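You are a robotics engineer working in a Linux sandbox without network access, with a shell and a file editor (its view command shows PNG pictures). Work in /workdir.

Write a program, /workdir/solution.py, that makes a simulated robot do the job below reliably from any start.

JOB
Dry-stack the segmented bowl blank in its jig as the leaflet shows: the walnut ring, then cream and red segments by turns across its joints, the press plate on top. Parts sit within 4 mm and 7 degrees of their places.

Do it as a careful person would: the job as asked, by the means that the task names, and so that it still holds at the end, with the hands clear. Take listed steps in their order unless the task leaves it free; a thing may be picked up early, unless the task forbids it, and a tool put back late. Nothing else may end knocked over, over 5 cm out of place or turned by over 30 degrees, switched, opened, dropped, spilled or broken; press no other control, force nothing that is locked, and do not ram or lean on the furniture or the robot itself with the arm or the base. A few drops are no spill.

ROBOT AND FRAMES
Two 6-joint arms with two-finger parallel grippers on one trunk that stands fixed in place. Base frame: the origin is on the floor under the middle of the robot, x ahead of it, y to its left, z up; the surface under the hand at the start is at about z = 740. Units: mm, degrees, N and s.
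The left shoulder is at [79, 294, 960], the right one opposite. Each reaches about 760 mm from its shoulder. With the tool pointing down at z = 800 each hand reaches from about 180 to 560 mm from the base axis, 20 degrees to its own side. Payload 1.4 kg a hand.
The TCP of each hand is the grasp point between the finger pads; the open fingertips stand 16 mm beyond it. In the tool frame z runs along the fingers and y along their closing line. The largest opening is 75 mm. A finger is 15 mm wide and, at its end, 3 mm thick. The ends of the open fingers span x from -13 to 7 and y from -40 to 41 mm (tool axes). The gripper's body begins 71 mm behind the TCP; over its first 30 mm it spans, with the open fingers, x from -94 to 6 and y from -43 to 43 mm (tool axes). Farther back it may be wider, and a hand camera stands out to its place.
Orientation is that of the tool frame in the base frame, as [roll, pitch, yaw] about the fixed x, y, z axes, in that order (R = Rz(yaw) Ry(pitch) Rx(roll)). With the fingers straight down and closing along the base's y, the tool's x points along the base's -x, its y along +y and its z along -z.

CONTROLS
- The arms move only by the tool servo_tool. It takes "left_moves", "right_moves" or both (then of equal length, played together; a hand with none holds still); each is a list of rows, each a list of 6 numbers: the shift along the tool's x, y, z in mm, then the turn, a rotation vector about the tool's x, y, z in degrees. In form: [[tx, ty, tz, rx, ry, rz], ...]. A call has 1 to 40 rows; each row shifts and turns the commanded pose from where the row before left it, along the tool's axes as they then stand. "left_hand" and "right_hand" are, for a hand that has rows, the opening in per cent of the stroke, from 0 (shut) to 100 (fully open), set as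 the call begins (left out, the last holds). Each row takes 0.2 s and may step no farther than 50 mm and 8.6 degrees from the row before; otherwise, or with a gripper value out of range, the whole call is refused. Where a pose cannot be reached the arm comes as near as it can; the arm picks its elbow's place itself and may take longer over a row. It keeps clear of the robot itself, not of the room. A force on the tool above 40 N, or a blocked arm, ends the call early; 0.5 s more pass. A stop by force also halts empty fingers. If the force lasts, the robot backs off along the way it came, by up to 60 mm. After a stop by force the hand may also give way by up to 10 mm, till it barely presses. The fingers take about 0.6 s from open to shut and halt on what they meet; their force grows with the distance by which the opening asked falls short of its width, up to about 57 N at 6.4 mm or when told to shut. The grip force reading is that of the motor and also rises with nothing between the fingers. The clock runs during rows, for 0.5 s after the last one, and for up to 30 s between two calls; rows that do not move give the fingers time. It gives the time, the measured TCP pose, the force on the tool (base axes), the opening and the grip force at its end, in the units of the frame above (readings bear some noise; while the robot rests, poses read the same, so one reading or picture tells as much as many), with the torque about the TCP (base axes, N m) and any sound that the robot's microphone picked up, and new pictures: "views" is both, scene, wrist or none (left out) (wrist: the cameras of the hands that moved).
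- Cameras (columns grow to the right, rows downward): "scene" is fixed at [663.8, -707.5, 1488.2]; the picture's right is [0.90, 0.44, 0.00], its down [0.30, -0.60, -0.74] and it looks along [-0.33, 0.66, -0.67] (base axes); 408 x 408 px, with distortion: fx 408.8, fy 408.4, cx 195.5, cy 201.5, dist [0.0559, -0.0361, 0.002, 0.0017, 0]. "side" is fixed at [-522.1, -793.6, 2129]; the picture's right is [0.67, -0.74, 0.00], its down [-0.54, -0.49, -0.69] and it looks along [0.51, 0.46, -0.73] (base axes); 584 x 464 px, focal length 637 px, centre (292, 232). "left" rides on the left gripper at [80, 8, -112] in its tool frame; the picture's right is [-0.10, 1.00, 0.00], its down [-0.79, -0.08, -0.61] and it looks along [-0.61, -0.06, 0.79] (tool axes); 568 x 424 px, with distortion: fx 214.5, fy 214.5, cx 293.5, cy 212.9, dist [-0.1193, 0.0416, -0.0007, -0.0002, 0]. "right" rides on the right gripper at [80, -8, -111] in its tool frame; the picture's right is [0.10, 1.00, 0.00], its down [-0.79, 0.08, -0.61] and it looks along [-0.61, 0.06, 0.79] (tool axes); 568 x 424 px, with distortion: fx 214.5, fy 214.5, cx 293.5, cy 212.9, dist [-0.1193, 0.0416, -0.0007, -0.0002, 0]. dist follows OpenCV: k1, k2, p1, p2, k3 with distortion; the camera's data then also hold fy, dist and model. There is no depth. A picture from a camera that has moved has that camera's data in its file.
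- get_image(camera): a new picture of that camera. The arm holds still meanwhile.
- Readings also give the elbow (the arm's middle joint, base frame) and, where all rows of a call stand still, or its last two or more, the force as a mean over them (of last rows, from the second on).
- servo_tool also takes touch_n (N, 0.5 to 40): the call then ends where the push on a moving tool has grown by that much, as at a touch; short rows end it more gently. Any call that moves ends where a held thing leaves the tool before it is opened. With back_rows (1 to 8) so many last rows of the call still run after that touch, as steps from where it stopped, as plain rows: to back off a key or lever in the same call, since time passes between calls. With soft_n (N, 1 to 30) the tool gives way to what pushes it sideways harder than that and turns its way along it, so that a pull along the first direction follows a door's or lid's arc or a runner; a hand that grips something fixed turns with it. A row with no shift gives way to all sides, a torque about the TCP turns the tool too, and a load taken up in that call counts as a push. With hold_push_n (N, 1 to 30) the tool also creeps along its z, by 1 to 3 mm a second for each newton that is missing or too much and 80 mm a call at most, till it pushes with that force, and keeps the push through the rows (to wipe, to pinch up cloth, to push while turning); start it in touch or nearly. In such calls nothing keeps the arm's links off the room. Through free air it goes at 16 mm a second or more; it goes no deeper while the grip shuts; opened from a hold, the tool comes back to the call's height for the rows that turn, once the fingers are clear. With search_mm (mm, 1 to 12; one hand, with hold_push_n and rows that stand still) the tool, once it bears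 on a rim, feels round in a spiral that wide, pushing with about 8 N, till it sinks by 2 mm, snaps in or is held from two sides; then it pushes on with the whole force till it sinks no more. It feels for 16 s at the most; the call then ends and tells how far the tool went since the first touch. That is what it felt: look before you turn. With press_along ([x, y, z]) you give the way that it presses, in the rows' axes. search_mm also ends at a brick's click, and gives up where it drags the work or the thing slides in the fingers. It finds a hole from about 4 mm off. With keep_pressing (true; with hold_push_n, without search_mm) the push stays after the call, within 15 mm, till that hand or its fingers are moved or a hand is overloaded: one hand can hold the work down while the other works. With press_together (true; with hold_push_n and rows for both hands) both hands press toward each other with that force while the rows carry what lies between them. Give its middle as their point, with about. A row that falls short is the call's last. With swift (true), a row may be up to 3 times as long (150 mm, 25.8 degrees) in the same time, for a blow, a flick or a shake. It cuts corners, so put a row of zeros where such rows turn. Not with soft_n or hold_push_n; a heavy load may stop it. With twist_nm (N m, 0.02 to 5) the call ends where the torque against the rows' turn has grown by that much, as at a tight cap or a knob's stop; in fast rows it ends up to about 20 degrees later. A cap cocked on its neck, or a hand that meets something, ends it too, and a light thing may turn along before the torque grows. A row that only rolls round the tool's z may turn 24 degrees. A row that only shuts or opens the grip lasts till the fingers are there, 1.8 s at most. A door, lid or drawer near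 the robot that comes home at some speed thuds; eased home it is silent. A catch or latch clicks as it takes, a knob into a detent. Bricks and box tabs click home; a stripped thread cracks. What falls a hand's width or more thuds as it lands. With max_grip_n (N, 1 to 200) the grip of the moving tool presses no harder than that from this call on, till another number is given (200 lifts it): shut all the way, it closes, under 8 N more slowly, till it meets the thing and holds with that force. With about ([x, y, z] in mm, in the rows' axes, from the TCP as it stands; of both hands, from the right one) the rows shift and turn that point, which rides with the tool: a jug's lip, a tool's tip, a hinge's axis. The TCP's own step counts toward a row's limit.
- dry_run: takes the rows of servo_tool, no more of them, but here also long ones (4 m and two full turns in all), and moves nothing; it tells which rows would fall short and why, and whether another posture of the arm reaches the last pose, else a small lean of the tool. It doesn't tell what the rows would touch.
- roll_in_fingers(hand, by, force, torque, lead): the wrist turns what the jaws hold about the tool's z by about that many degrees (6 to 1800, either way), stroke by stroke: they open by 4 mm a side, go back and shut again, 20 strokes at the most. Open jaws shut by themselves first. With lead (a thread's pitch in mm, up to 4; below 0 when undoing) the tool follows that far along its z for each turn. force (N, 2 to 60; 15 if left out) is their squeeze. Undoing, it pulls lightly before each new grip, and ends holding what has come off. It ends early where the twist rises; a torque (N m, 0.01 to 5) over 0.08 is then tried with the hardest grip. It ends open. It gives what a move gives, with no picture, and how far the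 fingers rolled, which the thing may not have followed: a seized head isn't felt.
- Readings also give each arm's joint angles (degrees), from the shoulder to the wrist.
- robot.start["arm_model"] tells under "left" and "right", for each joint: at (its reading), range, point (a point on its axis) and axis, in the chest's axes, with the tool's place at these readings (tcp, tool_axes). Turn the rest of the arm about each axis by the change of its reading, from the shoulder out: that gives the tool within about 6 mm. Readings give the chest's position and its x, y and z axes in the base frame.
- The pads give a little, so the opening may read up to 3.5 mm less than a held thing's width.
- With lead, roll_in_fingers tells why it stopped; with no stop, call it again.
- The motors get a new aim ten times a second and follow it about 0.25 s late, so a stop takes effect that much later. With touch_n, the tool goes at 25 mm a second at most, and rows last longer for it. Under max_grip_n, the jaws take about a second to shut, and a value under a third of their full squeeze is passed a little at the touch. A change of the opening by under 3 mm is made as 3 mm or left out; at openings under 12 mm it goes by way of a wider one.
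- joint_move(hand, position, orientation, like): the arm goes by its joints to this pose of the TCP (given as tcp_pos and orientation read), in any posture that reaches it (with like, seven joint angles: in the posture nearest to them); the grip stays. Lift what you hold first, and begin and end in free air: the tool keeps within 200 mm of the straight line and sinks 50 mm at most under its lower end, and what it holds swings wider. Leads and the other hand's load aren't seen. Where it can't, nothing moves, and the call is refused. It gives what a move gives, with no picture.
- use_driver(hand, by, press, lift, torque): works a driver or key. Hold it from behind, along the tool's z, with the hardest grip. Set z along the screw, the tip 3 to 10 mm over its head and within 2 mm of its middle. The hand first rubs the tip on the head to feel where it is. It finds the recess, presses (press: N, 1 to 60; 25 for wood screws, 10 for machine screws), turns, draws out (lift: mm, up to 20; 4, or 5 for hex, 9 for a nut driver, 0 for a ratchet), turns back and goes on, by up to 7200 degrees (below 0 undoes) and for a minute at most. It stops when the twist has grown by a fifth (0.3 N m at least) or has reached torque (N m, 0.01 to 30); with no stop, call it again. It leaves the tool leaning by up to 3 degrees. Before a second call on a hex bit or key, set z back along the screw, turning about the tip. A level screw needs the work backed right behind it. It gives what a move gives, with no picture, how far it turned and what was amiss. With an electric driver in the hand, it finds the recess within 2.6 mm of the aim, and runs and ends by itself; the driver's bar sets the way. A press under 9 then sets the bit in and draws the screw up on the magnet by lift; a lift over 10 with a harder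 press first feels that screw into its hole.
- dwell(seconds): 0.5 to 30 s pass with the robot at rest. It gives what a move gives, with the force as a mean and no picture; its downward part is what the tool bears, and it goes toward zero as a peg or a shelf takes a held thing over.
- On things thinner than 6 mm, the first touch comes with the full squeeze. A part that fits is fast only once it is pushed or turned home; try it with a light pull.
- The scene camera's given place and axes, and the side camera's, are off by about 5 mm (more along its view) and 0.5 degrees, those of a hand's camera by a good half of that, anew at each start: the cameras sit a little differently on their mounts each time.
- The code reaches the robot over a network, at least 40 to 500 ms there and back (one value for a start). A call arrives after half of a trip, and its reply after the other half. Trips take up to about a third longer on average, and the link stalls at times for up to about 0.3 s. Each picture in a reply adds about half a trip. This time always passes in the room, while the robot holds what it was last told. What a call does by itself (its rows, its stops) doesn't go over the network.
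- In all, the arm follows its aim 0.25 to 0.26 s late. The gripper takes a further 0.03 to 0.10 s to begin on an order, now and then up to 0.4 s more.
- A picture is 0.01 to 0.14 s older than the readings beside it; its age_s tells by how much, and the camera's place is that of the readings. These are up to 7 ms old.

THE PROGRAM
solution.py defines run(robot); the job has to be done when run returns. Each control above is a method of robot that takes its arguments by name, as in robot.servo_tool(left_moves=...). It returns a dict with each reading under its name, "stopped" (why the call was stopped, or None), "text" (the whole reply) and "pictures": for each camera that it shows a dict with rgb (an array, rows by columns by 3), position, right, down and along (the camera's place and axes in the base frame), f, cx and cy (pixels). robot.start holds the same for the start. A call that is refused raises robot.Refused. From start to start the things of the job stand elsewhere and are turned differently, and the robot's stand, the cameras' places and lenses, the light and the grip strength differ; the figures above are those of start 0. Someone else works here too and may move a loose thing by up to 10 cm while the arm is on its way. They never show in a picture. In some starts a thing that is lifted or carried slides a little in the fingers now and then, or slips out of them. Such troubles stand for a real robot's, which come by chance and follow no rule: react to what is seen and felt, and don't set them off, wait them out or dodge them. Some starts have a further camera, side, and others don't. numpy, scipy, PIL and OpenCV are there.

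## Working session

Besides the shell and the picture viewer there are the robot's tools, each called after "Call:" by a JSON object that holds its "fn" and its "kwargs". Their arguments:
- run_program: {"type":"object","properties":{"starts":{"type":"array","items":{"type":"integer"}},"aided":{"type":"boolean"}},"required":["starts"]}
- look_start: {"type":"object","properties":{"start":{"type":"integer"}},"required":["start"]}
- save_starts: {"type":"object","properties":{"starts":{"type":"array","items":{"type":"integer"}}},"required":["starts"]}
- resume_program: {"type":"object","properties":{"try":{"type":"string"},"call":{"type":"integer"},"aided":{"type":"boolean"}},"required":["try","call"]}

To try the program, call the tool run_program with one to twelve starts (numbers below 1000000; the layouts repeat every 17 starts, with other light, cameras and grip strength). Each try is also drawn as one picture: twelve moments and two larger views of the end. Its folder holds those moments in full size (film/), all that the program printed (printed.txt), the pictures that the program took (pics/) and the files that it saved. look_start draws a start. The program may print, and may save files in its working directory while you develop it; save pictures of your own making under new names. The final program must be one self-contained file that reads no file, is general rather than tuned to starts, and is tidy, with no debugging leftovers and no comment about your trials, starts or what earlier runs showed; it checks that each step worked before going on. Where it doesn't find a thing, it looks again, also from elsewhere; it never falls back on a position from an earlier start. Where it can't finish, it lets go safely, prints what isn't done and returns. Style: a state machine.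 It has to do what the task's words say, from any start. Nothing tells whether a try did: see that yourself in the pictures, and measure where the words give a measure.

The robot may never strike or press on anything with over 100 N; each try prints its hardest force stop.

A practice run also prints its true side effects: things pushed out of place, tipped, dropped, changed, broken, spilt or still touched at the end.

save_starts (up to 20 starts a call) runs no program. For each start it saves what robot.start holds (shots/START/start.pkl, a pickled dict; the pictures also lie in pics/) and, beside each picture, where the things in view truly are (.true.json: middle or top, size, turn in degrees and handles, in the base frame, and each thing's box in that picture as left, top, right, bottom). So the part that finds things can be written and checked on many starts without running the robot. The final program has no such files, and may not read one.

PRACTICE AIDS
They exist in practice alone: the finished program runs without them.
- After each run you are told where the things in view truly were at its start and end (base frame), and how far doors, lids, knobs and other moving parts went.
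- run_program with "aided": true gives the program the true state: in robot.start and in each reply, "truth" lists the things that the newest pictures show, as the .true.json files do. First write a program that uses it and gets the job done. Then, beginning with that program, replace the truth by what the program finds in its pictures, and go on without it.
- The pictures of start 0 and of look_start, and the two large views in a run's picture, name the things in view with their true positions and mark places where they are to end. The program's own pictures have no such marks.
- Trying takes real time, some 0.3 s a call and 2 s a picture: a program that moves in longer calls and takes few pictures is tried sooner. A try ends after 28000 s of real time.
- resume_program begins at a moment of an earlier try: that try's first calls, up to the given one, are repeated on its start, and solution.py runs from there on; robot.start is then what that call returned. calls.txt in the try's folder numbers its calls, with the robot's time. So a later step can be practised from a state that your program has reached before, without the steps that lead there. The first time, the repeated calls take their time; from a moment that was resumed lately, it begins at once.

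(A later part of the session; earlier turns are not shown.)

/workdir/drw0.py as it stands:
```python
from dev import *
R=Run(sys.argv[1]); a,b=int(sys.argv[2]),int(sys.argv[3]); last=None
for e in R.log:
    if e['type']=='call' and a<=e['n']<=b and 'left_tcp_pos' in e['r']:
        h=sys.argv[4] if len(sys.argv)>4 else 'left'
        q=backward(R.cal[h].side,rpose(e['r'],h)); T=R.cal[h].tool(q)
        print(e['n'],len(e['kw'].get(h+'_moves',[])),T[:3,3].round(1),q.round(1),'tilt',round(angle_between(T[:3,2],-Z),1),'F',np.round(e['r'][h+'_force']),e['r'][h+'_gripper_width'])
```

```bash
cd /workdir && cat src/40_arm.py && cat src/50_planning.py
```

```text
# -------------------------------------------------------------------- arms

class Mishap(Exception):
    """A step did not go as planned."""


SAFE_HEIGHT = JIG_HEIGHT + PIN_HEIGHT + 11
STRAIGHT_ELBOW = 13.7
LOWEST_JOINTS = np.array([-145.0, -85, 20, -87, 4, -117])
HIGHEST_JOINTS = np.array([170.0, 115, 172, 87, 176, 117])
BODY_MARGIN = 4.0
HAND_CORNERS = hand_corners(45)
NOTHING = np.zeros((0, 3))
SHOULDER = np.eye(6)[1]  # among the joints
RISE = np.eye(6)[2]  # among the steps of a pose


class Arm:
    """One arm, steered joint by joint against its friction. Its poses are calibrated ones."""

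    SAG = np.array([0, 0.16, 0.2, 0, 0, 0])
    FRICTION = np.array([0.38, 0.35, 0.75, 0.7, 0.75, 0.64])
    BREAKAWAY = np.array([0.6, 0.8, 0.8, 0.7, 0.95, 0.8])
    SHOULDER_DRAG = np.array([0, 0.0024, 0, 0, 0, 0])  # added to both for each mm of reach
    NUDGE_GAIN = np.array([0.3, 0.43, 0.4, 0.39, 0.4, 0.34])
    NUDGE_SCATTER = np.array([0.16, 0.2, 0.25, 0.1, 0.07, 0.07])

    def __init__(self, robot, name):
        self.robot, self.name = robot, name
        self.side = 1 if name == 'left' else -1
        self.table = NOMINAL_TABLE
        self.take(robot.start)
        self.aim = self.q
        self.stickiness = np.zeros((6, 2))
        picture = robot.start['pictures'][name]
        self.lens = Lens(picture)
        camera = shift(picture['position'])
        camera[:3, :3] = Rotation.from_matrix(np.array([picture[k] for k in ('right', 'down', 'along')]).T).as_matrix()
        self.calibration = Calibration(self.side, inverse(forward(self.side, self.q)) @ camera)

    def take(self, reply):
        pose = shift(reply[self.name + '_tcp_pos'])
        pose[:3, :3] = Rotation.from_euler('xyz', reply[self.name + '_orientation'], degrees=True).as_matrix()
        self.q = backward(self.side, pose)
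        self.opening, self.squeeze = reply[self.name + '_gripper_width'], reply[self.name + '_finger_force']

    @property
    def pose(self):
        return self.calibration.tool(self.q)

    @property
    def drag(self):
        return self.SHOULDER_DRAG * np.hypot(*(self.pose[:3, 3] - arm_base(self.side))[:2])

    def look(self):
        picture = self.robot.get_image(camera=self.name)['pictures'][self.name]
        return View(picture['rgb'], self.lens, self.pose, self.calibration.mount, self.opening, self.table)

    def anchor(self):
        """Sets the commanded pose to where the arm is, so that it is known again."""
        self.aim = self.q
        pose = forward(self.side, self.q)
        try:
            self.take(self.robot.joint_move(
                hand=self.name, position=pose[:3, 3].tolist(), like=np.insert(self.q, 2, 0).tolist(),
                orientation=Rotation.from_matrix(pose[:3, :3]).as_euler('xyz', degrees=True).tolist()))
        except self.robot.Refused:
            pass

    def send(self, rows, **options):
        reply = self.robot.servo_tool(**{self.name + '_moves': rows}, **options)
        self.take(reply)
        if reply['stopped'] or 'out of reach' in reply['text']:
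            self.anchor()
            raise Mishap(f"the {self.name} arm was stopped: {reply['stopped'] or 'out of reach'}")

    def play(self, path):
        """Commands these joint angles one after the other."""
        rows = []
        for goal in np.clip(path - self.SAG, LOWEST_JOINTS, HIGHEST_JOINTS):
            step = step_between(forward(self.side, self.aim), forward(self.side, goal))
            count = int(max(np.linalg.norm(step[:3]) / 42, np.linalg.norm(step[3:]) / 8)) + 1
            for q in np.linspace(self.aim, goal, count + 1)[1:]:
                row = inverse(forward(self.side, self.aim)) @ forward(self.side, q)
                rows.append(step_between(np.eye(4), row).tolist())
                self.aim = q
        for first in range(0, len(rows), 40):
            self.send(rows[first:first + 40])
        if np.abs(self.q - self.aim).max() > 10:
            self.anchor()
            raise Mishap(f'the {self.name} arm did not get where it was sent')

    def follow(self, poses):
        """Goes through the poses, each joint's aim leading it by as much as friction holds it back."""
        path = np.vstack([self.q, self.calibration.joints(np.array(poses))])
        lead = (self.FRICTION + self.drag) * np.clip(np.diff(path, axis=0) * len(poses) / 0.3, -1, 1)
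        ahead = path[1:] + lead
        self.play(np.vstack([ahead, ahead[-1], ahead[-1], path[-1]]))

    def glide(self, goal, pace=12.0):
        """Goes straight to the goal, by `pace` mm a row."""
        step = step_between(self.pose, goal)
        count = int(max(np.linalg.norm(step[:3]) / pace, np.linalg.norm(step[3:]) / 4)) + 1
        self.follow([moved(self.pose, step * k / count) for k in range(1, count + 1)])

    def relax(self):
        """Stops pressing."""
        self.play(self.q[None])

    def settle(self, goal, level, height=2.0, rise=RISE):
        """Nudges the joints till the hand is within these tolerances, or at last twice them; returns what is left.

        A miss along `rise`, a step of the pose that goes up by 1 mm, counts as height alone.
        """
        shear = np.eye(6) - np.outer(rise - RISE, RISE)
        weights = 1 / np.array([level, level, height, 1.0, 1.0, 1.5])
        for slack in (1, 1, 1, 1.2, 1.4, 1.6, 1.8, 2, 2):
            miss = shear @ step_between(self.pose, goal)
            if max(np.hypot(*miss[:2]) / level, abs(miss[2]) / height, np.linalg.norm(miss[3:]) / 2) < slack:
                break
            self.nudge(self.best_nudge(shear @ self.calibration.jacobian(self.q) * weights[:, None], miss * weights))
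        return shear @ step_between(self.pose, goal)

    def set_down(self, goal, height, level):
        """Comes down from this height by the shoulder alone, since a hand that presses with several joints skids."""
        swing = self.calibration.jacobian(self.calibration.joints(goal)) @ SHOULDER
        rise = swing / swing[2]
        if self.pose[2, 3] > goal[2, 3] + height + 3:
            self.glide(shift(height * Z) @ goal, 4)
        miss = self.settle(moved(goal, height * rise), level, 0.55 * height, rise)
        stroke = max(2 * height + 1 - miss[2], 0) / -swing[2] * np.array([1, 2, 3, 3, 3]) / 3
        self.play(self.q + (stroke[:, None] + self.FRICTION + self.drag) * SHOULDER)

    def haul(self, way, lift=0.0):
        """Shifts the hand against a load, sending it on in short stages by what it lags. Returns the way gained."""
        start, aim = self.pose[:3, 3], shift(lift * Z) @ self.pose
        self.glide(aim, 3)
        for _ in range(int(np.linalg.norm(way) / 12) + 6):
            lag = start + way - self.pose[:3, 3]
            ahead = lag @ unit(way)
            if ahead < 3:
                break
            lag -= max(ahead - 15, 0) * unit(way)
            self.follow([shift(lag * share) @ aim for share in np.linspace(0, 1, 8)[1:]])
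            aim = shift(lag) @ aim
        gained = self.pose[:3, 3] - start
        self.glide(self.pose)
        return gained * (X + Y)

    def best_nudge(self, jacobian, miss):
        """The joint change that is expected to leave the least miss; each joint that moves adds scatter."""
        choices = []
        for used in list(itertools.product((0, 1), repeat=6))[1:]:
            columns = jacobian * used
            change = np.linalg.solve(columns.T @ columns + 0.5 * np.eye(6), columns.T @ miss)
            change /= max(1, np.abs(change).max() / 1.2)
            scatter = np.sum(columns ** 2 * (self.NUDGE_SCATTER ** 2 + (0.15 * change) ** 2))
            choices.append((np.sum((columns @ change - miss) ** 2) + scatter, change))
        return min(choices, key=lambda choice: choice[0])[1]

    def nudge(self, change):
        """A short pull beyond friction moves a joint by less than a steady one can."""
        start, sign = self.q, np.sign(change)
        way = (np.arange(6), (change > 0).astype(int))
        pull = sign * (self.BREAKAWAY + self.drag + self.stickiness[way]) + change / self.NUDGE_GAIN
        self.play(np.array([start + pull, start + change]))
        gained = self.q - start
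        lacking = np.where(np.abs(gained) < 0.06, 0.15 * sign ** 2, 0.3 * sign * (change - gained) / self.NUDGE_GAIN)
        self.stickiness[way] = np.clip(self.stickiness[way] + lacking.clip(-0.2, 0.2), -0.4, 0.6)

    def lifted(self, pose, load=NOTHING):
        """The pose raised till hand and load clear everything on the table, clear of the robot and in reach."""
        lowest = carry(pose, np.vstack([HAND_CORNERS, load]))[:, 2].min()
        pose = shift(max(self.table + SAFE_HEIGHT - lowest, 0) * Z) @ pose
        for _ in range(20):
            q = self.calibration.joints(pose)
            if self.body_room(q, self.opening) < 6:
                pose = shift(3 * X) @ pose
            elif q[2] < 28:
                pose = shift(-3 * direction(-self.side * q[0])) @ pose
            else:
                break
        return pose

    def travel(self, goal, load=NOTHING):
        """Goes to the goal, or to above it, at a safe height."""
        goal = self.lifted(goal, load)
        if np.linalg.norm(step_between(self.pose, goal) / [8, 8, 8, 3, 3, 3]) < 1.5:
            return
        if self.lifted(self.pose, load)[2, 3] > self.pose[2, 3] + 6:
            self.glide(self.lifted(self.pose, load))
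        end = self.calibration.joints(goal)
        ends = np.array([self.pose[:3, 3], goal[:3, 3]]) - arm_base(self.side)
        nearest = min(240, *np.hypot(ends[:, 0], ends[:, 1]))
        count = int(max(np.linalg.norm(ends[1] - ends[0]) / 22, np.abs(end - self.q).max() / 5.5)) + 2
        poses = []
        for share in np.sin(np.linspace(0, np.pi / 2, count + 1)[1:]) ** 2:
            pose = self.calibration.tool(self.q + share * (end - self.q))
            place = ends[0] + share * (ends[1] - ends[0])
            place[:2] *= max(1, nearest / np.hypot(*place[:2]))
            pose[:3, 3] = arm_base(self.side) + place
            poses.append(self.lifted(pose, load))
        self.follow(poses)

    def spread_fingers(self, width, rows=3):
        self.send([[0.0] * 6] * rows, **{self.name + '_hand': min(100.0, 100 * width / STROKE)}, max_grip_n=40)

    def body_room(self, q, opening):
        """How much nearer to the robot the hand may come at these joint angles, both as read and truly."""
        poses = np.array([forward(self.side, q), self.calibration.tool(q)])
        return body_distance(carry(poses, hand_corners(opening))).min((0, -1)) - BODY_MARGIN

    def strain(self, poses, opening, leeway=0):
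        """How near these poses take the arm to its joints' ends and to the robot; infinite where too near.

        The straighter the elbow, the more the hand's height scatters.
        """
        q = self.calibration.joints(poses)
        room = np.c_[np.minimum(q - LOWEST_JOINTS, HIGHEST_JOINTS - q) - 4, np.full(len(q), 99.0)] + leeway
        close = (room.min(1) > 0) & (poses[:, 0, 3] < 380)
        room[close, 6] = self.body_room(q[close], opening) + leeway
        strain = ramp(room, np.array([8] * 6 + [15]), 0) ** 2 @ ([1] * 6 + [4])
        return np.where(room.min(1) > 0, strain + (38 / (q[:, 2] - STRAIGHT_ELBOW)) ** 3, np.inf)

    def vantage(self, point, height, roll=0.0, lean=0.0):
        """A pose at that height over the point, or as near to it as the arm reaches."""
        offset = point - arm_base(self.side)
        yaw, reach = heading(offset), np.hypot(*offset[:2])
        level = arm_base(self.side) * [1, 1, 0] + (self.table + height) * Z
        radii = sorted(np.arange(200, 600, 10), key=lambda radius: abs(radius - reach))
        poses = np.array([hand_pose(level + radius * direction(yaw), yaw, lean, roll) for radius in radii])
        return poses[(self.strain(poses, STROKE, leeway=-4) < 8).argmax()]

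    def look_down_on(self, point, roll):
        """A view from straight above the point, with the hand and its shadow to one side."""
        aside = 60 * direction(heading(point - arm_base(self.side)) + roll)
        self.travel(self.vantage(point + aside, 135, roll))
        return self.look()

    def park(self):
        self.travel(hand_pose(arm_base(self.side) + 250 * direction(25 * self.side) + 20 * Z, 25 * self.side))


# ---------------------------------------------------------------- planning

FINGER_ROOM = 7.0
WAY_INTO_RING = 12 * Y + 22 * Z
AWKWARD, DETOUR, HOPELESS = 4.0, 4.0, 25.0  # costs
LOWER_RADIUS, UPPER_RADIUS = 45.9, 53.5
JIG_NEAREST, JIG_FARTHEST, JIG_LEFT_OFF, JIG_LIFT = 295.0, 440.0, 30.0, 15.0
PUSH_REACH, PUSH_GAP, PUSH_LEAN = 90.0, 10.0, -35.0


def ring_places(radius, height, angles):
    return [turn((angle - 90) * Z) @ shift([0, radius, height + THICKNESS / 2]) for angle in angles]


# The leaflet's steps, each with its places in the jig's frame.
STEPS = {'walnut': ring_places(LOWER_RADIUS, 0, np.arange(0, 360, 45)),
         'cream': ring_places(UPPER_RADIUS, THICKNESS, np.arange(22.5, 360, 90)),
         'red': ring_places(UPPER_RADIUS, THICKNESS, np.arange(67.5, 360, 90)),
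         'plate': [shift(2 * THICKNESS * Z)]}


def finger_sections(heights, spacing):
    """Points of a finger's gripping face, as x, z and the finger's thickness there."""
    points = []
    for z in heights:
        back, thick = (np.interp(-z, -FINGER[:, 0], FINGER[:, k]) for k in (1, 2))
        for share in np.linspace(0, 1, int((FINGER_FRONT - back) / spacing) + 2):
            points.append([back + share * (FINGER_FRONT - back), z, thick * (1 + share) / 2])
    return np.array(points)


FINGERTIP = finger_sections(np.arange(TIP, -10, -1), 1.0) @ [[1, 0, 0], [0, 0, 1], [0, 0, 0]]
FINGER_POINTS = np.vstack([finger_sections(np.arange(TIP, -6, -3.5), 7), finger_sections(np.arange(-10, -60, -8), 12)])
BODY_POINTS = np.vstack([CAMERA, *PALM, list(itertools.product(np.linspace(-95, 8, 9), np.linspace(-45, 45, 8), [-52]))])


def hand_points(width):
    """Points of the hand's surface, with the fingers both shut on this width and open."""
    x, z, thick = FINGER_POINTS.T
    return np.vstack([BODY_POINTS, *(np.c_[x, side * y, z] for side in (1, -1)
                                     for y in (width / 2 + 0 * x, width / 2 + FINGER_ROOM + thick))])


def upright(part):
    return part.kind in LENGTHS and part.tilt > 55


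def upright_frame(part):
    """For a segment that stands on a narrow face: its y is across the broad faces and its z is up."""
    up = unit(part.pose[2, :3] * [1, 1, 0])
    frame = np.eye(4)
    frame[:3, :3] = np.array([np.cross(Z, up), Z, up]).T
    return frame


SEGMENT_DEPTHS = {14.5: 0.0, 10.8: 0.7, 7.5: 2.5}  # with their costs
SEGMENT_SLIDES = [0, -4, 4, -9, 9]
SPINS = [turn(yaw * Z) for yaw in range(0, 180, 20)]


class Grips:
    """Ways to hold a part: poses of the tool in the part's frame, and how awkward each is.

    Only a square grip holds a part truly enough to put it in the jig.
    """

    def __init__(self, tools, costs, width, square=False):
        self.tools, self.costs, self.width, self.square = np.array(tools), np.array(costs), width, square
< truncated lines 314-423 >
...; else None."""
        if self.on_jig(part):
            floors = self.jig.position[2] + THICKNESS * np.arange(3)
        else:
            floors = [part.position[2] - self.ground.distance(part.position)]
        for height in floors - part.shape.corners[:, 2].min():
            if part.tilt < 6 and abs(part.position[2] - height) < (4.5 if self.on_jig(part) else 6.5):
                return shift([*part.position[:2], height]) @ turn(heading(part.pose[:3, 0]) * Z)
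        return None

    def measure_near(self, views, part, others):
        """The best reading of a part about where it should be."""
        kind, level = part.kind, self.levelled(part)
        pose = part.pose if level is None else level
        stacked = level is not None and self.on_jig(part) and kind in LENGTHS
        if kind == 'plate':
            doubts = [spread(4, 4, 2.5, 1, 1, 0.1)]
        elif stacked:
            doubts = [spread(off, off, 0.4, 0.4, 0.4, 1.6 * off) for off in (1.3, 4)]
        else:
            doubts = [lie_doubt(pose, 4, 2) if level is None else spread(4, 4, 0.8, 0.3, 0.3, 6)]
        guesses = [confirm(views, kind, pose, doubts[0], others)]
        if guesses[0].merit < SURE or not stacked:
            guesses += [confirm(views, kind, locate(view, part.shape, pose, doubt, others).pose, doubts[0], others,
                                0.05 * (rank + stacked)) for view in views for rank, doubt in enumerate(doubts)]
        return best_of(guesses)

    def measure(self, views, part):
        """The best reading of a known part: about where it should be, or else near there and lying anyhow."""
        others = self.others(part)
        found = self.measure_near(views, part, others)
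        if part.kind == 'plate' or found.merit > (FAIR if self.on_jig(part) else SURE):
            return found
        guesses = [confirm(views, part.kind, seed.pose, lie_doubt(seed.pose, 2, 2), others) for view in views
                   for seed in guess_segments(view, part.kind, others, [part.position[2]], part.position)]
        if guesses:
            guess = self.measure_near(views, best_of(guesses), others)
            guess.merit -= 0.1
            return best_of([found, guess])
        return found

    def shows(self, view, part):
        """Whether the view shows enough of a part to judge it by."""
        return (view.shows(view.project(part.corners)).mean() > 0.8
                and Outline(view, part.shape, part.pose, self.others(part)).count > 11)

    def find_again(self, views, part, least=FAIR):
        """Measures a known part anew by those views that show it. Returns the merit, or 0 if that is too low."""
        showing = [view for view in views if self.shows(view, part)]
        found = showing and self.measure(showing, part)
        if not found or found.merit < least:
            return 0.0
        part.pose = found.pose
        return found.merit

    def exposed(self):
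        """The parts on the jig that nothing covers."""
        return [part for part in self.parts if self.on_jig(part) and not any(
            other.position[2] > part.position[2] + 6 and other.gap(part.position) < other.shape.radius + 5
            for other in self.parts)]

    def gauge(self, views, part):
        """Follows a covered segment's slide into or out of the ring by what still shows of its edges."""
        slides = np.outer(np.arange(-7, 4, 0.5), np.r_[part.pose[:3, 1], 0, 0, 0])
        outlines = [(view, Outline(view, part.shape, part.pose, self.others(part))) for view in views]
        count = sum(outline.count for _, outline in outlines)
        if count >= FEWEST_PIECES:
            score = sum(outline.count * outline.match(view, slides, 0.8) for view, outline in outlines if outline.count)
            if score.max() / count > max(score[~slides.any(1)].item() / count + 0.25, 0.6):
                part.pose = moved(part.pose, slides[score.argmax()])

    def missing(self, kind):
        return len(STEPS[kind]) - sum(part.kind == kind for part in self.parts)

    def find_seated(self, views):
        """Looks for missing parts in the empty places."""
        for kind, places in self.progress()[1].items():
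            for part in (Thing(kind, self.jig.pose @ place) for place in places if self.missing(kind)):
                showing = [view for view in views if self.shows(view, part)]
                if showing and all(other.distance(part.position) > 7.5 for other in self.parts):
                    part = self.measure_near(showing, part, self.others(part))
                    if part.merit > FAIR and self.in_a_place(part):
                        self.parts.append(part)

    def out_of_reach(self, place):
        """How far a jig at this place is from where the hands work well all round it."""
        reach = min(np.hypot(*(place - arm_base(arm.side))[:2]) for arm in self.arms)
        return max(reach - JIG_FARTHEST, JIG_NEAREST - place[0], 0)

    def way_for_jig(self, excess):
        """The shift over free ground that leaves the least excess; None where there is little to gain."""
        def free(way):
            rim = here + way + (JIG_RADIUS + 2) * np.c_[COMPASS, 0 * COMPASS[:, 0]]
            return (np.ptp(self.ground.distance(rim)) < 1
                    and all(part.gap(here + way) > JIG_RADIUS + part.shape.radius for part in loose))

        here, loose = self.jig.position, [part for part in self.parts if not self.on_jig(part)]
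        ways = [way for angle in range(0, 360, 10)
                for way in itertools.takewhile(free, np.outer(range(15, 141, 5), direction(angle)))
                if excess(here + way) < excess(here) - 10]
        return min(ways, key=lambda way: excess(here + way) + 0.3 * np.linalg.norm(way), default=None)

    def sits(self, part, place):
        miss = step_between(place, inverse(self.jig.pose) @ part.pose)
        turned = miss[3:5] if part.kind == 'plate' else miss[3:]
        return np.hypot(*miss[:2]) < 2.5 and abs(miss[2]) < 3.5 and np.linalg.norm(turned) < 5

    def in_a_place(self, part):
        return any(self.sits(part, place) for place in STEPS[part.kind])

    def progress(self):
        """The parts that sit in their places on sound footing, and the empty places of each step."""
        seated, empty, gaps = [], {}, []
        for kind, places in STEPS.items():
            empty[kind] = []
            for place in places:
                part = next((part for part in self.parts if part.kind == kind and self.sits(part, place)), None)
                reach = 70 if kind == 'plate' else 30
                if part and not any(gap[2] < place[2, 3] - 5 and np.hypot(*(gap - place[:3, 3])[:2]) < reach
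                                    for gap in gaps):
                    seated.append(part)
                else:
                    empty[kind].append(place)
                    gaps.append(place[:3, 3])
        return seated, {kind: places for kind, places in empty.items() if places}

    def next_step(self):
        return next(iter(self.progress()[1]), None)

    def clearance(self, tools, width, obstacles):
        points = carry(tools, hand_points(width))
        room = self.ground.distance(points)
        for thing in obstacles:
            low, high = thing.corners.min(0) - 6, thing.corners.max(0) + 6
            near = np.all((points > low) & (points < high), -1)
            if near.any():
                room[near] = np.minimum(room[near], thing.distance(points[near]))
        return room.min(1)

    def effort(self, pose, grips, obstacles, way_in=25 * Z, least_room=0.8, leeway=0):
        """For each arm and grip, how hard it is to hold the part at this pose; infinite where it can't be."""
        tools, opening = pose @ grips.tools, grips.width + 2 * FINGER_ROOM
        effort = np.max([[arm.strain(shift(way) @ tools, opening, leeway) for arm in self.arms]
                         for way in (0 * Z, way_in)], axis=0)
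        reached = (effort < HOPELESS).any(0)
        if reached.any():
            near = [thing for thing in obstacles if thing.gap(pose[:3, 3]) < 150 + thing.shape.radius]
            room = self.clearance(tools[reached], grips.width, near)
            effort[:, reached] += np.where(room > least_room, 2 * ramp(room, 4, 0) ** 2, np.inf)
        return np.where(effort < HOPELESS, effort, np.inf)

    def free_spots(self, part, count=10):
        """Level places with room for the part and the fingers, nearest to its way to the jig first."""
        need = 8 + part.shape.radius
        free = self.ground.room > need
        for thing in self.others(part):
            free &= np.linalg.norm(GRID - thing.position[:2], axis=-1) > need + 4 + min(thing.shape.radius, JIG_RADIUS)
        places = GRID[free & (GRID[..., 0] > 245)]
        reach = np.max([np.linalg.norm(places - arm_base(arm.side)[:2], axis=1) for arm in self.arms], axis=0)
        detour = sum(np.linalg.norm(places - thing.position[:2], axis=1) for thing in (part, self.jig))
        spots = []
        for place in places[np.argsort(detour + 3 * np.maximum(reach, 440))]:
            if all(np.hypot(*(place - spot[:2])) > 40 for spot in spots):
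                spots.append(np.r_[place, -self.ground.distance(np.r_[place, 0])])
                if len(spots) == count:
                    break
        return spots


def set_down_poses(part, spot):
    """Poses in which to let go of the part there; an upright one is tilted so far that it falls flat."""
    turns = [turn(tilt * X) @ inverse(upright_frame(part)) for tilt in (55, -55)] if upright(part) else [np.eye(4)]
    rise = [(3 if upright(part) else 0) - carry(pose, part.shape.corners)[:, 2].min() for pose in turns]
    return [shift(spot + up * Z) @ turn(yaw * Z) @ pose for pose, up in zip(turns, rise) for yaw in range(0, 360, 30)]


class Options:
    """Poses that a part might have, with the effort for each pose, arm and grip."""

    def __init__(self, site, grips, poses, efforts, in_jig=False):
        self.site, self.grips, self.poses, self.efforts, self.in_jig = site, grips, poses, np.array(efforts), in_jig
        self.least = (self.efforts + grips.costs).min()

    @classmethod
    def as_it_lies(cls, site, part, grips):
        obstacles = site.others(part)
        return cls(site, grips, [part.pose], [site.effort(part.pose, grips, obstacles)])

    @classmethod
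    def in_place(cls, site, kind, place, grips, obstacles):
        """A segment in its place, or the plate turned in any way."""
        poses = [site.jig.pose @ place @ spin for spin in (SPINS if kind == 'plate' else SPINS[:1])]
        efforts = [site.effort(pose, grips, obstacles, pose[:3, :3] @ WAY_INTO_RING) for pose in poses]
        return cls(site, grips, poses, efforts + grips.grazing(), in_jig=True)

    @classmethod
    def on_table(cls, site, part, grips, fallback):
        """The part at free spots, the first ones preferred; failing these, at the fallback pose."""
        choices = [(pose, 0.1 * rank) for rank, spot in enumerate(site.free_spots(part))
                   for pose in set_down_poses(part, spot)] + [(fallback, HOPELESS)]
        efforts = [cost + site.effort(pose, grips, site.others(part)) for pose, cost in choices]
        return cls(site, grips, [pose for pose, _ in choices], efforts)


class Move:
    """The easiest way to take a part from where it lies to one of the poses offered."""

    def __init__(self, part, start, end):
        total = start.efforts[0] + end.efforts.min(0) + start.grips.costs
        arm, grip = np.unravel_index(total.argmin(), total.shape)
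        self.part, self.origin, self.site, self.cost = part, part.pose, start.site, total.min()
        self.arm, self.grip, self.width = self.site.arms[arm], start.grips.tools[grip], start.grips.width
        self.aim_at(end, end.efforts[:, arm, grip].argmin())

    def aim_at(self, options, choice):
        self.choice, self.in_jig = choice, options.in_jig
        self.end = (inverse(self.site.jig.pose) if self.in_jig else np.eye(4)) @ options.poses[choice]

    def goal(self, offset=0 * Z):
        """The part's pose at its end, or off it: along its place's axes in the jig, else along the base's."""
        return self.site.jig.pose @ self.end @ shift(offset) if self.in_jig else shift(offset) @ self.end


def ways_to_take(site, part, whim):
    """The usual grips or, where these are much harder, rough ones."""
    usual = Options.as_it_lies(site, part, Grips.of(part, whim))
    if usual.least < AWKWARD or part.kind not in LENGTHS:
        return usual
    ways = [usual] + [Options.as_it_lies(site, part, grips) for grips in Grips.rough(part, whim)]
    return min(ways, key=lambda way: way.least + DETOUR * (way is not usual))


def move_aside(site, part, start, place=None):
    """A move to a free spot, and the cost of going on from there to the place."""
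    spots = Options.on_table(site, part, start.grips, part.pose)
    onward = np.zeros(len(spots.poses))
    if place:
        onward = (spots.efforts + place.efforts.min(0) + start.grips.costs).min((1, 2))
    spots.efforts += onward[:, None, None]
    move = Move(part, start, spots)
    return move, onward[move.choice]


def possible_moves(site, whim):
    """Moves that bring the job on, the best first. `whim` varies the choice of grips after a failure."""
    seated, empty = site.progress()
    kind, places = next(iter(empty.items()))
    loose = [part for part in site.parts if part not in seated]
    strays = sorted((part for part in loose if site.on_jig(part)), key=lambda part: -part.position[2])
    wanted = strays or [part for part in loose if part.kind == kind]
    starts = {part: ways_to_take(site, part, whim) for part in wanted}
    ready = [part for part in wanted if part.kind == kind and len(strays) < 2 and starts[part].grips.square]
    if ready:
        obstacles = [thing for thing in site.others(None) if thing not in strays]
        ends = [Options.in_place(site, kind, place, starts[ready[0]].grips, obstacles) for place in places]
        moves = [[Move(part, starts[part], end) for end in ends] for part in ready]
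        costs = np.array([[move.cost for move in row] for row in moves])
        relayed = np.array([[starts[part].least + end.least + DETOUR for end in ends] for part in ready])
        apart = [3.0 * all(part.gap(end.poses[0][:3, 3]) > 45 for part in seated) for end in ends]
        pairs = zip(*linear_sum_assignment(np.minimum(costs, relayed).clip(0, 99)))
        for i, j in sorted(pairs, key=lambda pair: min(costs[pair], relayed[pair]) + apart[pair[1]]):
            if relayed[i, j] < costs[i, j]:
                relay, onward = move_aside(site, ready[i], starts[ready[i]], ends[j])
                if onward < costs[i, j] - DETOUR / 2:
                    yield relay
            yield moves[i][j]
    for part in wanted:
        if part in strays or part not in ready:
            yield move_aside(site, part, starts[part])[0]
```

```bash
cd /workdir && cat src/00_geometry.py src/10_shapes.py
```

```text
"""Dry-stacks the segmented bowl blank in its jig.

The hand cameras find the parts by fitting their known shapes to the edges in
the pictures. Views of the jig calibrate the arms first. Every grip and every
placing is steered by a picture from close by and checked by another.
Lengths are in mm and angles in degrees; poses are 4 x 4 matrices.
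"""
import itertools

import cv2
import numpy as np
from scipy.optimize import least_squares, linear_sum_assignment
from scipy.spatial import ConvexHull
from scipy.spatial.transform import Rotation

X, Y, Z = np.eye(3)


# ------------------------------------------------------------------- poses

def unit(v):
    return v / (np.linalg.norm(v, axis=-1, keepdims=True) + 1e-12)


def turn(rotation_vector):
    pose = np.eye(4)
    pose[:3, :3] = cv2.Rodrigues(np.radians(np.asarray(rotation_vector, float)))[0]
    return pose


def shift(vector):
    pose = np.eye(4)
    pose[:3, 3] = vector
    return pose


def inverse(pose):
    result = np.eye(4)
    result[:3, :3] = pose[:3, :3].T
    result[:3, 3] = -pose[:3, 3] @ pose[:3, :3]
    return result


def carry(pose, points):
    """Points given in a pose's frame, in the outer frame; for an array of poses, once for each."""
    if pose.ndim > 2:
        return points @ np.swapaxes(pose[..., :3, :3], -1, -2) + pose[..., None, :3, 3]
    return points @ pose[:3, :3].T + pose[:3, 3]


def moved(pose, step):
    """The pose shifted by step[:3] and turned by step[3:] about its own origin."""
    result = turn(step[3:]) @ pose
    result[:3, 3] = pose[:3, 3] + step[:3]
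    return result


def step_between(start, end):
    rotation = Rotation.from_matrix(end[:3, :3] @ start[:3, :3].T)
    return np.r_[end[:3, 3] - start[:3, 3], rotation.as_rotvec(degrees=True)]


def heading(vector):
    return np.degrees(np.arctan2(vector[1], vector[0]))


def direction(angle):
    return np.array([np.cos(np.radians(angle)), np.sin(np.radians(angle)), 0.0])


def angle_between(a, b):
    return np.degrees(np.arccos(np.clip(unit(a) @ unit(b), -1, 1)))


def spread(*deviations):
    return np.diag(np.square(deviations, dtype=float))


# -------------------------------------------------------------- kinematics

FINGERS_DOWN = turn(180 * Y)
WRIST = np.array([-44.0, 0.0, -166.3])
UPPER_ARM, FOREARM, ELBOW_SET, WRIST_LINK = 264.0, 245.0, 60.0, 74.0


def arm_base(side):
    return np.array([60.0, 300.0 * side, 960.0])


def hand_pose(position, yaw, lean=0.0, roll=0.0):
    """Fingers down, leant about the level line across `yaw`, then rolled about themselves."""
    return shift(position) @ turn(yaw * Z) @ turn(lean * Y) @ turn(roll * Z) @ FINGERS_DOWN


def about(axis, angles):
    """The rotation matrices for an array of angles about one axis."""
    cross, angles = np.cross(np.eye(3), axis), np.radians(angles)[..., None, None]
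    return np.eye(3) + np.sin(angles) * cross + (1 - np.cos(angles)) * (cross @ cross)


def forward(side, joints):
    """The tool's pose for six joint angles, or for an array of such; side is 1 (left) or -1 (right)."""
    q = np.moveaxis(joints, -1, 0)
    angles = np.radians(np.stack([q[1], q[1] + q[2], q[1] + q[2] - 90, q[1] + q[2] + q[3]], -1))
    links = np.array([UPPER_ARM, FOREARM, ELBOW_SET, WRIST_LINK])
    swivel = about(Z, -side * q[0])
    axes = (swivel @ about(Y, q[1] + q[2] + q[3] - 180) @ about(X, side * (q[4] - 90))
            @ about(Z, side * q[5]) @ FINGERS_DOWN[:3, :3])
    out, up = 20 + np.sin(angles) @ links, np.cos(angles) @ links
    poses = np.tile(np.eye(4), q[0].shape + (1, 1))
    poses[..., :3, :3] = axes
    poses[..., :3, 3] = arm_base(side) + out[..., None] * swivel[..., 0] + up[..., None] * Z - axes @ WRIST
    return poses


def backward(side, poses):
    """The joint angles for a pose or an array of poses; the elbow is straight where out of reach."""
    wrist = poses[..., :3, 3] + poses[..., :3, :3] @ WRIST - arm_base(side)
    azimuth = np.arctan2(wrist[..., 1], wrist[..., 0])
    cos, sin = np.cos(azimuth)[..., None], np.sin(azimuth)[..., None]
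    axes = poses[..., :3, :3] @ FINGERS_DOWN[:3, :3]
    outward = cos * axes[..., 0, :] + sin * axes[..., 1, :]
    across = cos * axes[..., 1, :] - sin * axes[..., 0, :]
    pitch = np.arctan2(outward[..., 2], axes[..., 2, 2])
    roll = -np.arcsin(np.clip(across[..., 2], -1, 1))
    yaw = np.arctan2(across[..., 0], across[..., 1])
    out = np.hypot(wrist[..., 0], wrist[..., 1]) + WRIST_LINK * np.sin(pitch) - 20
    up = wrist[..., 2] + WRIST_LINK * np.cos(pitch)
    lower = np.hypot(FOREARM, ELBOW_SET)
    bend = np.arccos(np.clip((out ** 2 + up ** 2 - UPPER_ARM ** 2 - lower ** 2)
                             / (2 * UPPER_ARM * lower), -1, 1))
    shoulder = np.arctan2(out, up) - np.arctan2(lower * np.sin(bend), UPPER_ARM + lower * np.cos(bend))
    elbow = bend + np.arctan2(ELBOW_SET, FOREARM)
    return np.degrees(np.stack([-side * azimuth, shoulder, elbow, pitch + np.pi - shoulder - elbow,
                                np.pi / 2 + side * roll, side * yaw], -1))


# ------------------------------------------------------------------ shapes

THICKNESS = 18.0
TRAY_HEIGHT = 9.0
JIG_HEIGHT, JIG_RADIUS = 25.5, 85.0
FENCE_INNER, FENCE_OUTER, FENCE_HEIGHT = 59.1, 67.15, 5.0
PIN_RADIUS, PIN_HEIGHT = 5.0, 52.5
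PLATE_RADIUS, PLATE_HEIGHT = 60.0, 12.0
KNOB_RADIUS, KNOB_SHOULDER, KNOB_TOP, BORE_RADIUS = 18.4, 39.0, 42.0, 5.0
TIP, STROKE = 16.0, 75.0
MITRE = np.tan(np.radians(22.5))


def polygon(corners, radius, first=0.0):
    return radius * np.array([direction(first + 360 * k / corners)[:2] for k in range(corners)])


def prism(outline, bottom, top):
    return np.array([[x, y, z] for z in (bottom, top) for x, y in outline], float)


def edge(start, end, normal, other, tint, span, piece):
    """Pieces of the edge between two faces with these normals, the narrower `span` wide."""
    count = max(1, round(np.linalg.norm(end - start) / piece) - 1)
    places = np.linspace(0, 1, count + 2)[1:-1]
    return [(start + (end - start) * t, unit(end - start), normal, other, tint, span) for t in places]


def prism_edges(outline, bottom, top, tint, piece, facing=1, uprights=True):
    """The edges of a prism on an anticlockwise outline; facing -1 makes it a hole."""
    pieces = []
    corners = np.c_[outline, np.zeros(len(outline))]
    normals = facing * np.cross(unit(np.roll(corners, -1, 0) - corners), Z)
    for k, corner in enumerate(corners):
        following = corners[(k + 1) % len(corners)]
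        for z, cap in ((bottom, -Z), (top, Z)):
            pieces += edge(corner + z * Z, following + z * Z, normals[k], cap, tint, top - bottom, piece)
        if uprights:
            pieces += edge(corner + bottom * Z, corner + top * Z, normals[k], normals[k - 1], tint, top - bottom, 6)
    return pieces


def rim(radius, z, cap, tint, span, count, facing=1):
    outwards = [direction(360 * k / count) for k in range(count)]
    return [(radius * n + z * Z, np.cross(Z, n), facing * n, cap, tint, span) for n in outwards]


class Shape:
    """Convex solids, which hide and obstruct, and pieces of their edges, which are fitted."""

    def __init__(self, solids, pieces):
        self.solids = solids
        self.corners = np.vstack(solids)
        self.radius = np.linalg.norm(self.corners, axis=1).max()
        self.planes = [np.unique(ConvexHull(solid).equations.round(5), axis=0) for solid in solids]
        self.points, self.tangents, self.normals, self.others, self.tints, self.spans = map(np.array, zip(*pieces))

    def distance(self, points):
        """About how far each point lies outside; negative inside."""
        return np.min([(points @ p[:, :3].T + p[:, 3]).max(-1) for p in self.planes], axis=0)

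    def hides(self, points, eye, margin):
        """Which points it hides from the eye when grown by the margin."""
        hidden = np.zeros(len(points), bool)
        for planes in self.planes:
            height = points @ planes[:, :3].T + planes[:, 3] - margin
            rate = (eye - points) @ planes[:, :3].T
            crossing = -height / np.where(np.abs(rate) < 1e-9, 1e-9, rate)
            enter = np.where(rate < 0, crossing, 0).max(1)
            leave = np.where(rate >= 0, crossing, 1).min(1)
            hidden |= enter < leave
        return hidden


def segment_shape(tint, length, width):
    """Its x runs along it and its y points out of the ring."""
    short = length - 2 * width * MITRE
    outline = np.array([[-short, -width], [short, -width], [length, width], [-length, width]]) / 2
    half = THICKNESS / 2
    return Shape([prism(outline, -half, half)], prism_edges(outline, -half, half, tint, 5))


def jig_shape():
    """Its origin is the foot of the pin, and its x is square to a side of the fence."""
    inner, outer = (polygon(8, reach / np.cos(np.radians(22.5)), 22.5) for reach in (FENCE_INNER, FENCE_OUTER))
    fence = [prism([inner[k - 1], outer[k - 1], outer[k], inner[k]], 0, FENCE_HEIGHT) for k in range(8)]
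    pieces = (prism_edges(outer, 0, FENCE_HEIGHT, 'fence', 7, uprights=False)
              + prism_edges(inner, 0, FENCE_HEIGHT, 'fence', 7, facing=-1, uprights=False)
              + rim(JIG_RADIUS, 0, Z, 'white', 100, 64))
    return Shape([prism(polygon(24, JIG_RADIUS), -JIG_HEIGHT, 0),
                  prism(polygon(8, PIN_RADIUS + 0.5), 0, PIN_HEIGHT), *fence], pieces)


def plate_shape():
    """Its origin is the middle of its underside."""
    pieces = (rim(PLATE_RADIUS, PLATE_HEIGHT, Z, 'plate', 100, 64)
              + rim(KNOB_RADIUS, PLATE_HEIGHT, -Z, 'plain', 100, 16)
              + rim(KNOB_RADIUS, KNOB_SHOULDER, Z, 'plain', 100, 16)
              + rim(BORE_RADIUS, KNOB_TOP, Z, 'plain', 100, 10, facing=-1))
    return Shape([prism(polygon(24, PLATE_RADIUS), 0, PLATE_HEIGHT),
                  prism(polygon(12, KNOB_RADIUS), PLATE_HEIGHT, KNOB_TOP)], pieces)


LENGTHS = {'walnut': 47.3, 'cream': 54.1, 'red': 54.1}
WIDTHS = {'walnut': 24.0, 'cream': 26.0, 'red': 26.0, 'plate': 2 * KNOB_RADIUS, 'jig': 2 * PIN_RADIUS}
SHAPES = {kind: segment_shape(kind, length, WIDTHS[kind]) for kind, length in LENGTHS.items()}
SHAPES.update(plate=plate_shape(), jig=jig_shape())

# A finger's sections along the tool's z: z, the x of its back edge, its thickness at the front edge.
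FINGER_FRONT = 7.0
FINGER = np.array([[16, -4, 2], [6, -14, 3.3], [-9, -28, 5.5], [-24, -48, 13], [-34, -72, 18.5],
                   [-42, -95, 22], [-62, -95, 24]])


def finger_solids(opening):
    return [np.array([[x, side * (opening / 2 + y), z] for z, back, thick in pair
                      for x, y in ((FINGER_FRONT, 0), (FINGER_FRONT, thick), (back, 0), (back, thick / 2))])
            for side in (1, -1) for pair in zip(FINGER, FINGER[1:])]


def box(low, high):
    return np.array(list(itertools.product(*zip(low, high))), float)


PALM = [box((-95, -45, -85), (8, 45, -52)), box((-75, -30, -200), (-10, 30, -85))]
CAMERA = box((74, -22, -138), (102, 22, -106))

BEAM = np.array([[-150.0, -439.0, 782.0], [162.0, 439.0, 863.0]])
COLUMN_RADIUS, COLUMN_FOOT = 65.0, 902.0


def hand_corners(opening):
    slides = box((-91, -opening / 2 - 22, -62), (4, opening / 2 + 22, -50))
    return np.unique(np.vstack([*finger_solids(opening), *PALM, CAMERA, slides]), axis=0)


def body_distance(points):
    """How far the points are from the robot's beam and from the columns of its arms."""
    points = np.stack([points[..., 0], np.abs(points[..., 1]), points[..., 2]], -1)
    beam = np.linalg.norm(points - points.clip(*BEAM), axis=-1)
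    column = np.linalg.norm((points - arm_base(1))[..., :2], axis=-1) - COLUMN_RADIUS
    return np.minimum(beam, np.maximum(column, COLUMN_FOOT - points[..., 2]))
```

```bash
cd /workdir && sed -n 66,185p src/50_planning.py; python drw0.py 024_start13 855 875 left
```

```text
    Only a square grip holds a part truly enough to put it in the jig.
    """

    def __init__(self, tools, costs, width, square=False):
        self.tools, self.costs, self.width, self.square = np.array(tools), np.array(costs), width, square

    @classmethod
    def of(cls, part, whim=0):
        """Across a segment, or from any side on the knob or pin of something round."""
        frame = upright_frame(part) if upright(part) else np.eye(4)
        top = frame @ shift((part.shape.corners @ frame[:3, 2]).max() * Z)
        if part.kind not in LENGTHS:
            depth = 20.0 if part.kind == 'plate' else 12.0
            return cls.across([top @ spin for spin in SPINS], WIDTHS[part.kind], {depth: 0}, [0], whim, True)
        width = THICKNESS if upright(part) else WIDTHS[part.kind]
        return cls.across([top], width, SEGMENT_DEPTHS, SEGMENT_SLIDES, whim, not upright(part))

    @classmethod
    def rough(cls, part, whim):
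        """For a segment that is hard to get at: on its outermost corners along one level line or another."""
        for spin in SPINS:
            corners = carry(inverse(spin), part.corners - part.position)
            y = corners[:, 1]
            ends = corners[y < y.min() + 7], corners[y > y.max() - 7]
            top = [np.mean([end[:, 0].mean() for end in ends]), (y.min() + y.max()) / 2,
                   min(end[:, 2].max() for end in ends)]
            frame = inverse(part.pose) @ shift(part.position) @ spin @ shift(top)
            yield cls.across([frame], np.ptp(y), SEGMENT_DEPTHS, SEGMENT_SLIDES[:3], whim)

    @classmethod
    def pushing(cls, jig, way):
        """The backs of the open fingers just short of the jig's rim, leant away from its load."""
        tools = [hand_pose(jig.position - (PUSH_REACH + PUSH_GAP) * unit(way) + up * Z, heading(way), PUSH_LEAN)
                 for up in (2, 6)]
        return cls(inverse(jig.pose) @ tools, [0, 1], STROKE - 2 * FINGER_ROOM)

    @classmethod
    def across(cls, frames, width, depths, slides, whim, square=False):
        """The fingers close along a frame's y, with their tips at various depths below its origin."""
        tools, costs = [], []
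        for frame, side, lean, depth in itertools.product(frames, (0, 180), range(-30, 41, 10), depths):
            tool = turn(side * Z) @ turn(-lean * Y) @ FINGERS_DOWN
            x, _, z = carry(tool, FINGERTIP).T
            touching = x[z < z.min() + min(depth, 12)]
            middle = (touching.min() + touching.max()) / 2
            tools += [frame @ shift([slide - middle, 0, -depth - z.min()]) @ tool for slide in slides]
            costs += [(lean / 18) ** 2 + depths[depth] + (slide / 6) ** 2 for slide in slides]
        return cls(tools, costs + min(whim, 4) * np.random.default_rng(whim).random(len(costs)), width, square)

    def grazing(self):
        """A cost for how far each grip lowers the camera, which then sees the jig poorly."""
        return (np.minimum(self.tools[:, 2, 0], 0) / 0.2) ** 2


class Site:
    """What is known of the table: the jig, the parts and the ground."""

    def __init__(self, arms):
        self.arms = arms
        self.jig = self.ground = self.in_hand = None
        self.parts = []

    def others(self, part):
        return [thing for thing in [self.jig, *self.parts] if thing is not part]

    def on_jig(self, part):
        return (part is not self.in_hand and self.jig.gap(part.position) < JIG_RADIUS + 15
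                and part.corners[:, 2].max() > self.jig.position[2] + 8)

    def load(self):
        """What lies on the jig, in the jig's frame."""
        return [Thing(part.kind, inverse(self.jig.pose) @ part.pose) for part in self.parts if self.on_jig(part)]

    def find_loose(self, views):
        """The parts that the views show besides the known ones, no more of a kind than there are."""
        known, table, found = self.others(None), self.ground.table, []
        heights = table + np.array([17, 37, 56] if self.parts else [17, 37])
        for kind in filter(self.missing, STEPS):
            seen = find_plates(views) if kind == 'plate' else find_segments(views, kind, known, heights)
            found += seen[:self.missing(kind)]
        for part in found:
            level = self.levelled(part)
            part.pose = part.pose if level is None else level
        return found

    def move_jig(self, pose):
        for part in [part for part in self.parts if self.on_jig(part)]:
            part.pose = pose @ inverse(self.jig.pose) @ part.pose
        self.jig = Thing('jig', pose)

    def track_jig(self, view):
        """The fit of the jig where it stood, or else round there. Under the upper ring its fence tells no yaw."""
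        load, loose = self.load(), [part for part in self.parts if not self.on_jig(part)]
        level = shift([*self.jig.position[:2], view.table + JIG_HEIGHT]) @ turn(heading(self.jig.pose[:3, 0]) * Z)
        yaw_doubt = 0.05 if any(part.position[2] > THICKNESS for part in load) else 1.0
        rough = locate(view, loaded_jig(load), level, spread(2.5, 2.5, 1.2, 0.4, 0.4, yaw_doubt), loose).pose
        fit = refine(view, self.jig.shape, rough, rough, spread(0.5, 0.5, 0.4, 0.15, 0.15, yaw_doubt / 2),
                     loose + [Thing(part.kind, rough @ part.pose) for part in load])
        if fit.support < 0.7:
            fit = find_jig(view, level, load)
        if fit:
            self.move_jig(fit.pose)
        return fit

    def align(self, views):
        """Follows a turn of the jig, and makes the views agree on where it stands."""
        turned = np.median([find_turn(view, self.load(), self.jig.pose) for view in views])
        if abs(turned) > 0.7:
            self.move_jig(self.jig.pose @ turn(turned * Z))
        for view, fit in [(view, self.track_jig(view)) for view in views]:
            if fit:
                view.correct(self.jig.pose @ inverse(fit.pose))

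    def levelled(self, part):
        """The pose of a part that lies flat on the ground, the jig or the lower ring, at its true height; else None."""
        if self.on_jig(part):
            floors = self.jig.position[2] + THICKNESS * np.arange(3)
        else:
            floors = [part.position[2] - self.ground.distance(part.position)]
        for height in floors - part.shape.corners[:, 2].min():
855 21 [446.1  65.2 880.5] [25.4 30.6 89.8 43.9 88.9 78.3] tilt 15.3 F [ 0. -2. -0.] 74.9
857 3 [446.1  65.2 880.7] [25.4 30.6 89.8 43.9 88.9 78.3] tilt 15.3 F [-0.  0. -1.] 74.9
858 21 [357.6 117.8 849.8] [ 31.9   5.  135.7   3.3  91.6   5.6] tilt 35.3 F [ 1. -1.  1.] 74.9
859 0 [357.7 118.1 849.9] [ 31.8   5.  135.7   3.3  91.6   5.5] tilt 35.3 F [-0.  0.  0.] 74.9
861 8 [351.9 119.  791.7] [ 32.3  15.2 141.1 -11.5  91.7   5.8] tilt 34.5 F [ 1.  0. -1.] 74.9
862 2 [354.7 118.2 792.9] [ 32.4  15.3 141.2 -12.3  92.1   5.8] tilt 35.3 F [ 2. -0. -1.] 74.9
863 7 [351.9 118.2 766.4] [ 32.5  21.1 142.3 -18.7  91.9   5.9] tilt 34.7 F [ 0.  0. -1.] 74.9
864 2 [354.5 118.3 767.4] [ 32.5  21.1 142.3 -19.3  92.3   5.8] tilt 35.3 F [ 1. -1. -1.] 74.9
865 4 [355.  119.1 767.4] [ 32.3  21.1 142.3 -19.3  92.3   5.9] tilt 35.3 F [ 1. -1. -0.] 74.9
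866 10 [362.  113.  763.4] [ 32.4  23.4 138.9 -16.9  92.    5.9] tilt 34.0 F [-0. -0. -1.] 74.9
867 10 [363.  114.2 762. ] [ 32.2  24.4 135.7 -11.7  92.    5.3] tilt 31.0 F [-4.  2.  0.] 74.9
868 10 [364.  114.6 761.2] [ 32.1  25.6 132.   -5.7  92.    5.3] tilt 27.6 F [-8.  3.  3.] 74.9
869 10 [363.8 114.  762.1] [ 32.2  26.6 128.5  -0.2  91.9   5.2] tilt 24.5 F [-9.  4.  3.] 74.9
870 10 [364.5 114.  763. ] [ 32.   27.9 124.8   5.3  91.8   5.2] tilt 21.4 F [-10.   5.   4.] 74.9
871 0 [362.6 114.9 762.3] [ 32.1  28.  124.9   5.7  91.8   5.1] tilt 20.9 F [-2.  1.  0.] 74.9
872 16 [362.7 114.4 847.5] [ 32.   15.3 118.7  24.3  91.7   4.9] tilt 21.2 F [ 0.  0. -0.] 74.9
873 3 [362.7 114.4 847.5] [ 32.   15.3 118.7  24.3  91.7   4.9] tilt 21.2 F [ 1. -0. -1.] 74.9
874 21 [443.7  65.1 881.3] [ 37.5  30.2  90.   44.1  91.8 -70.2] tilt 15.1 F [-2.  0. -1.] 74.9
```

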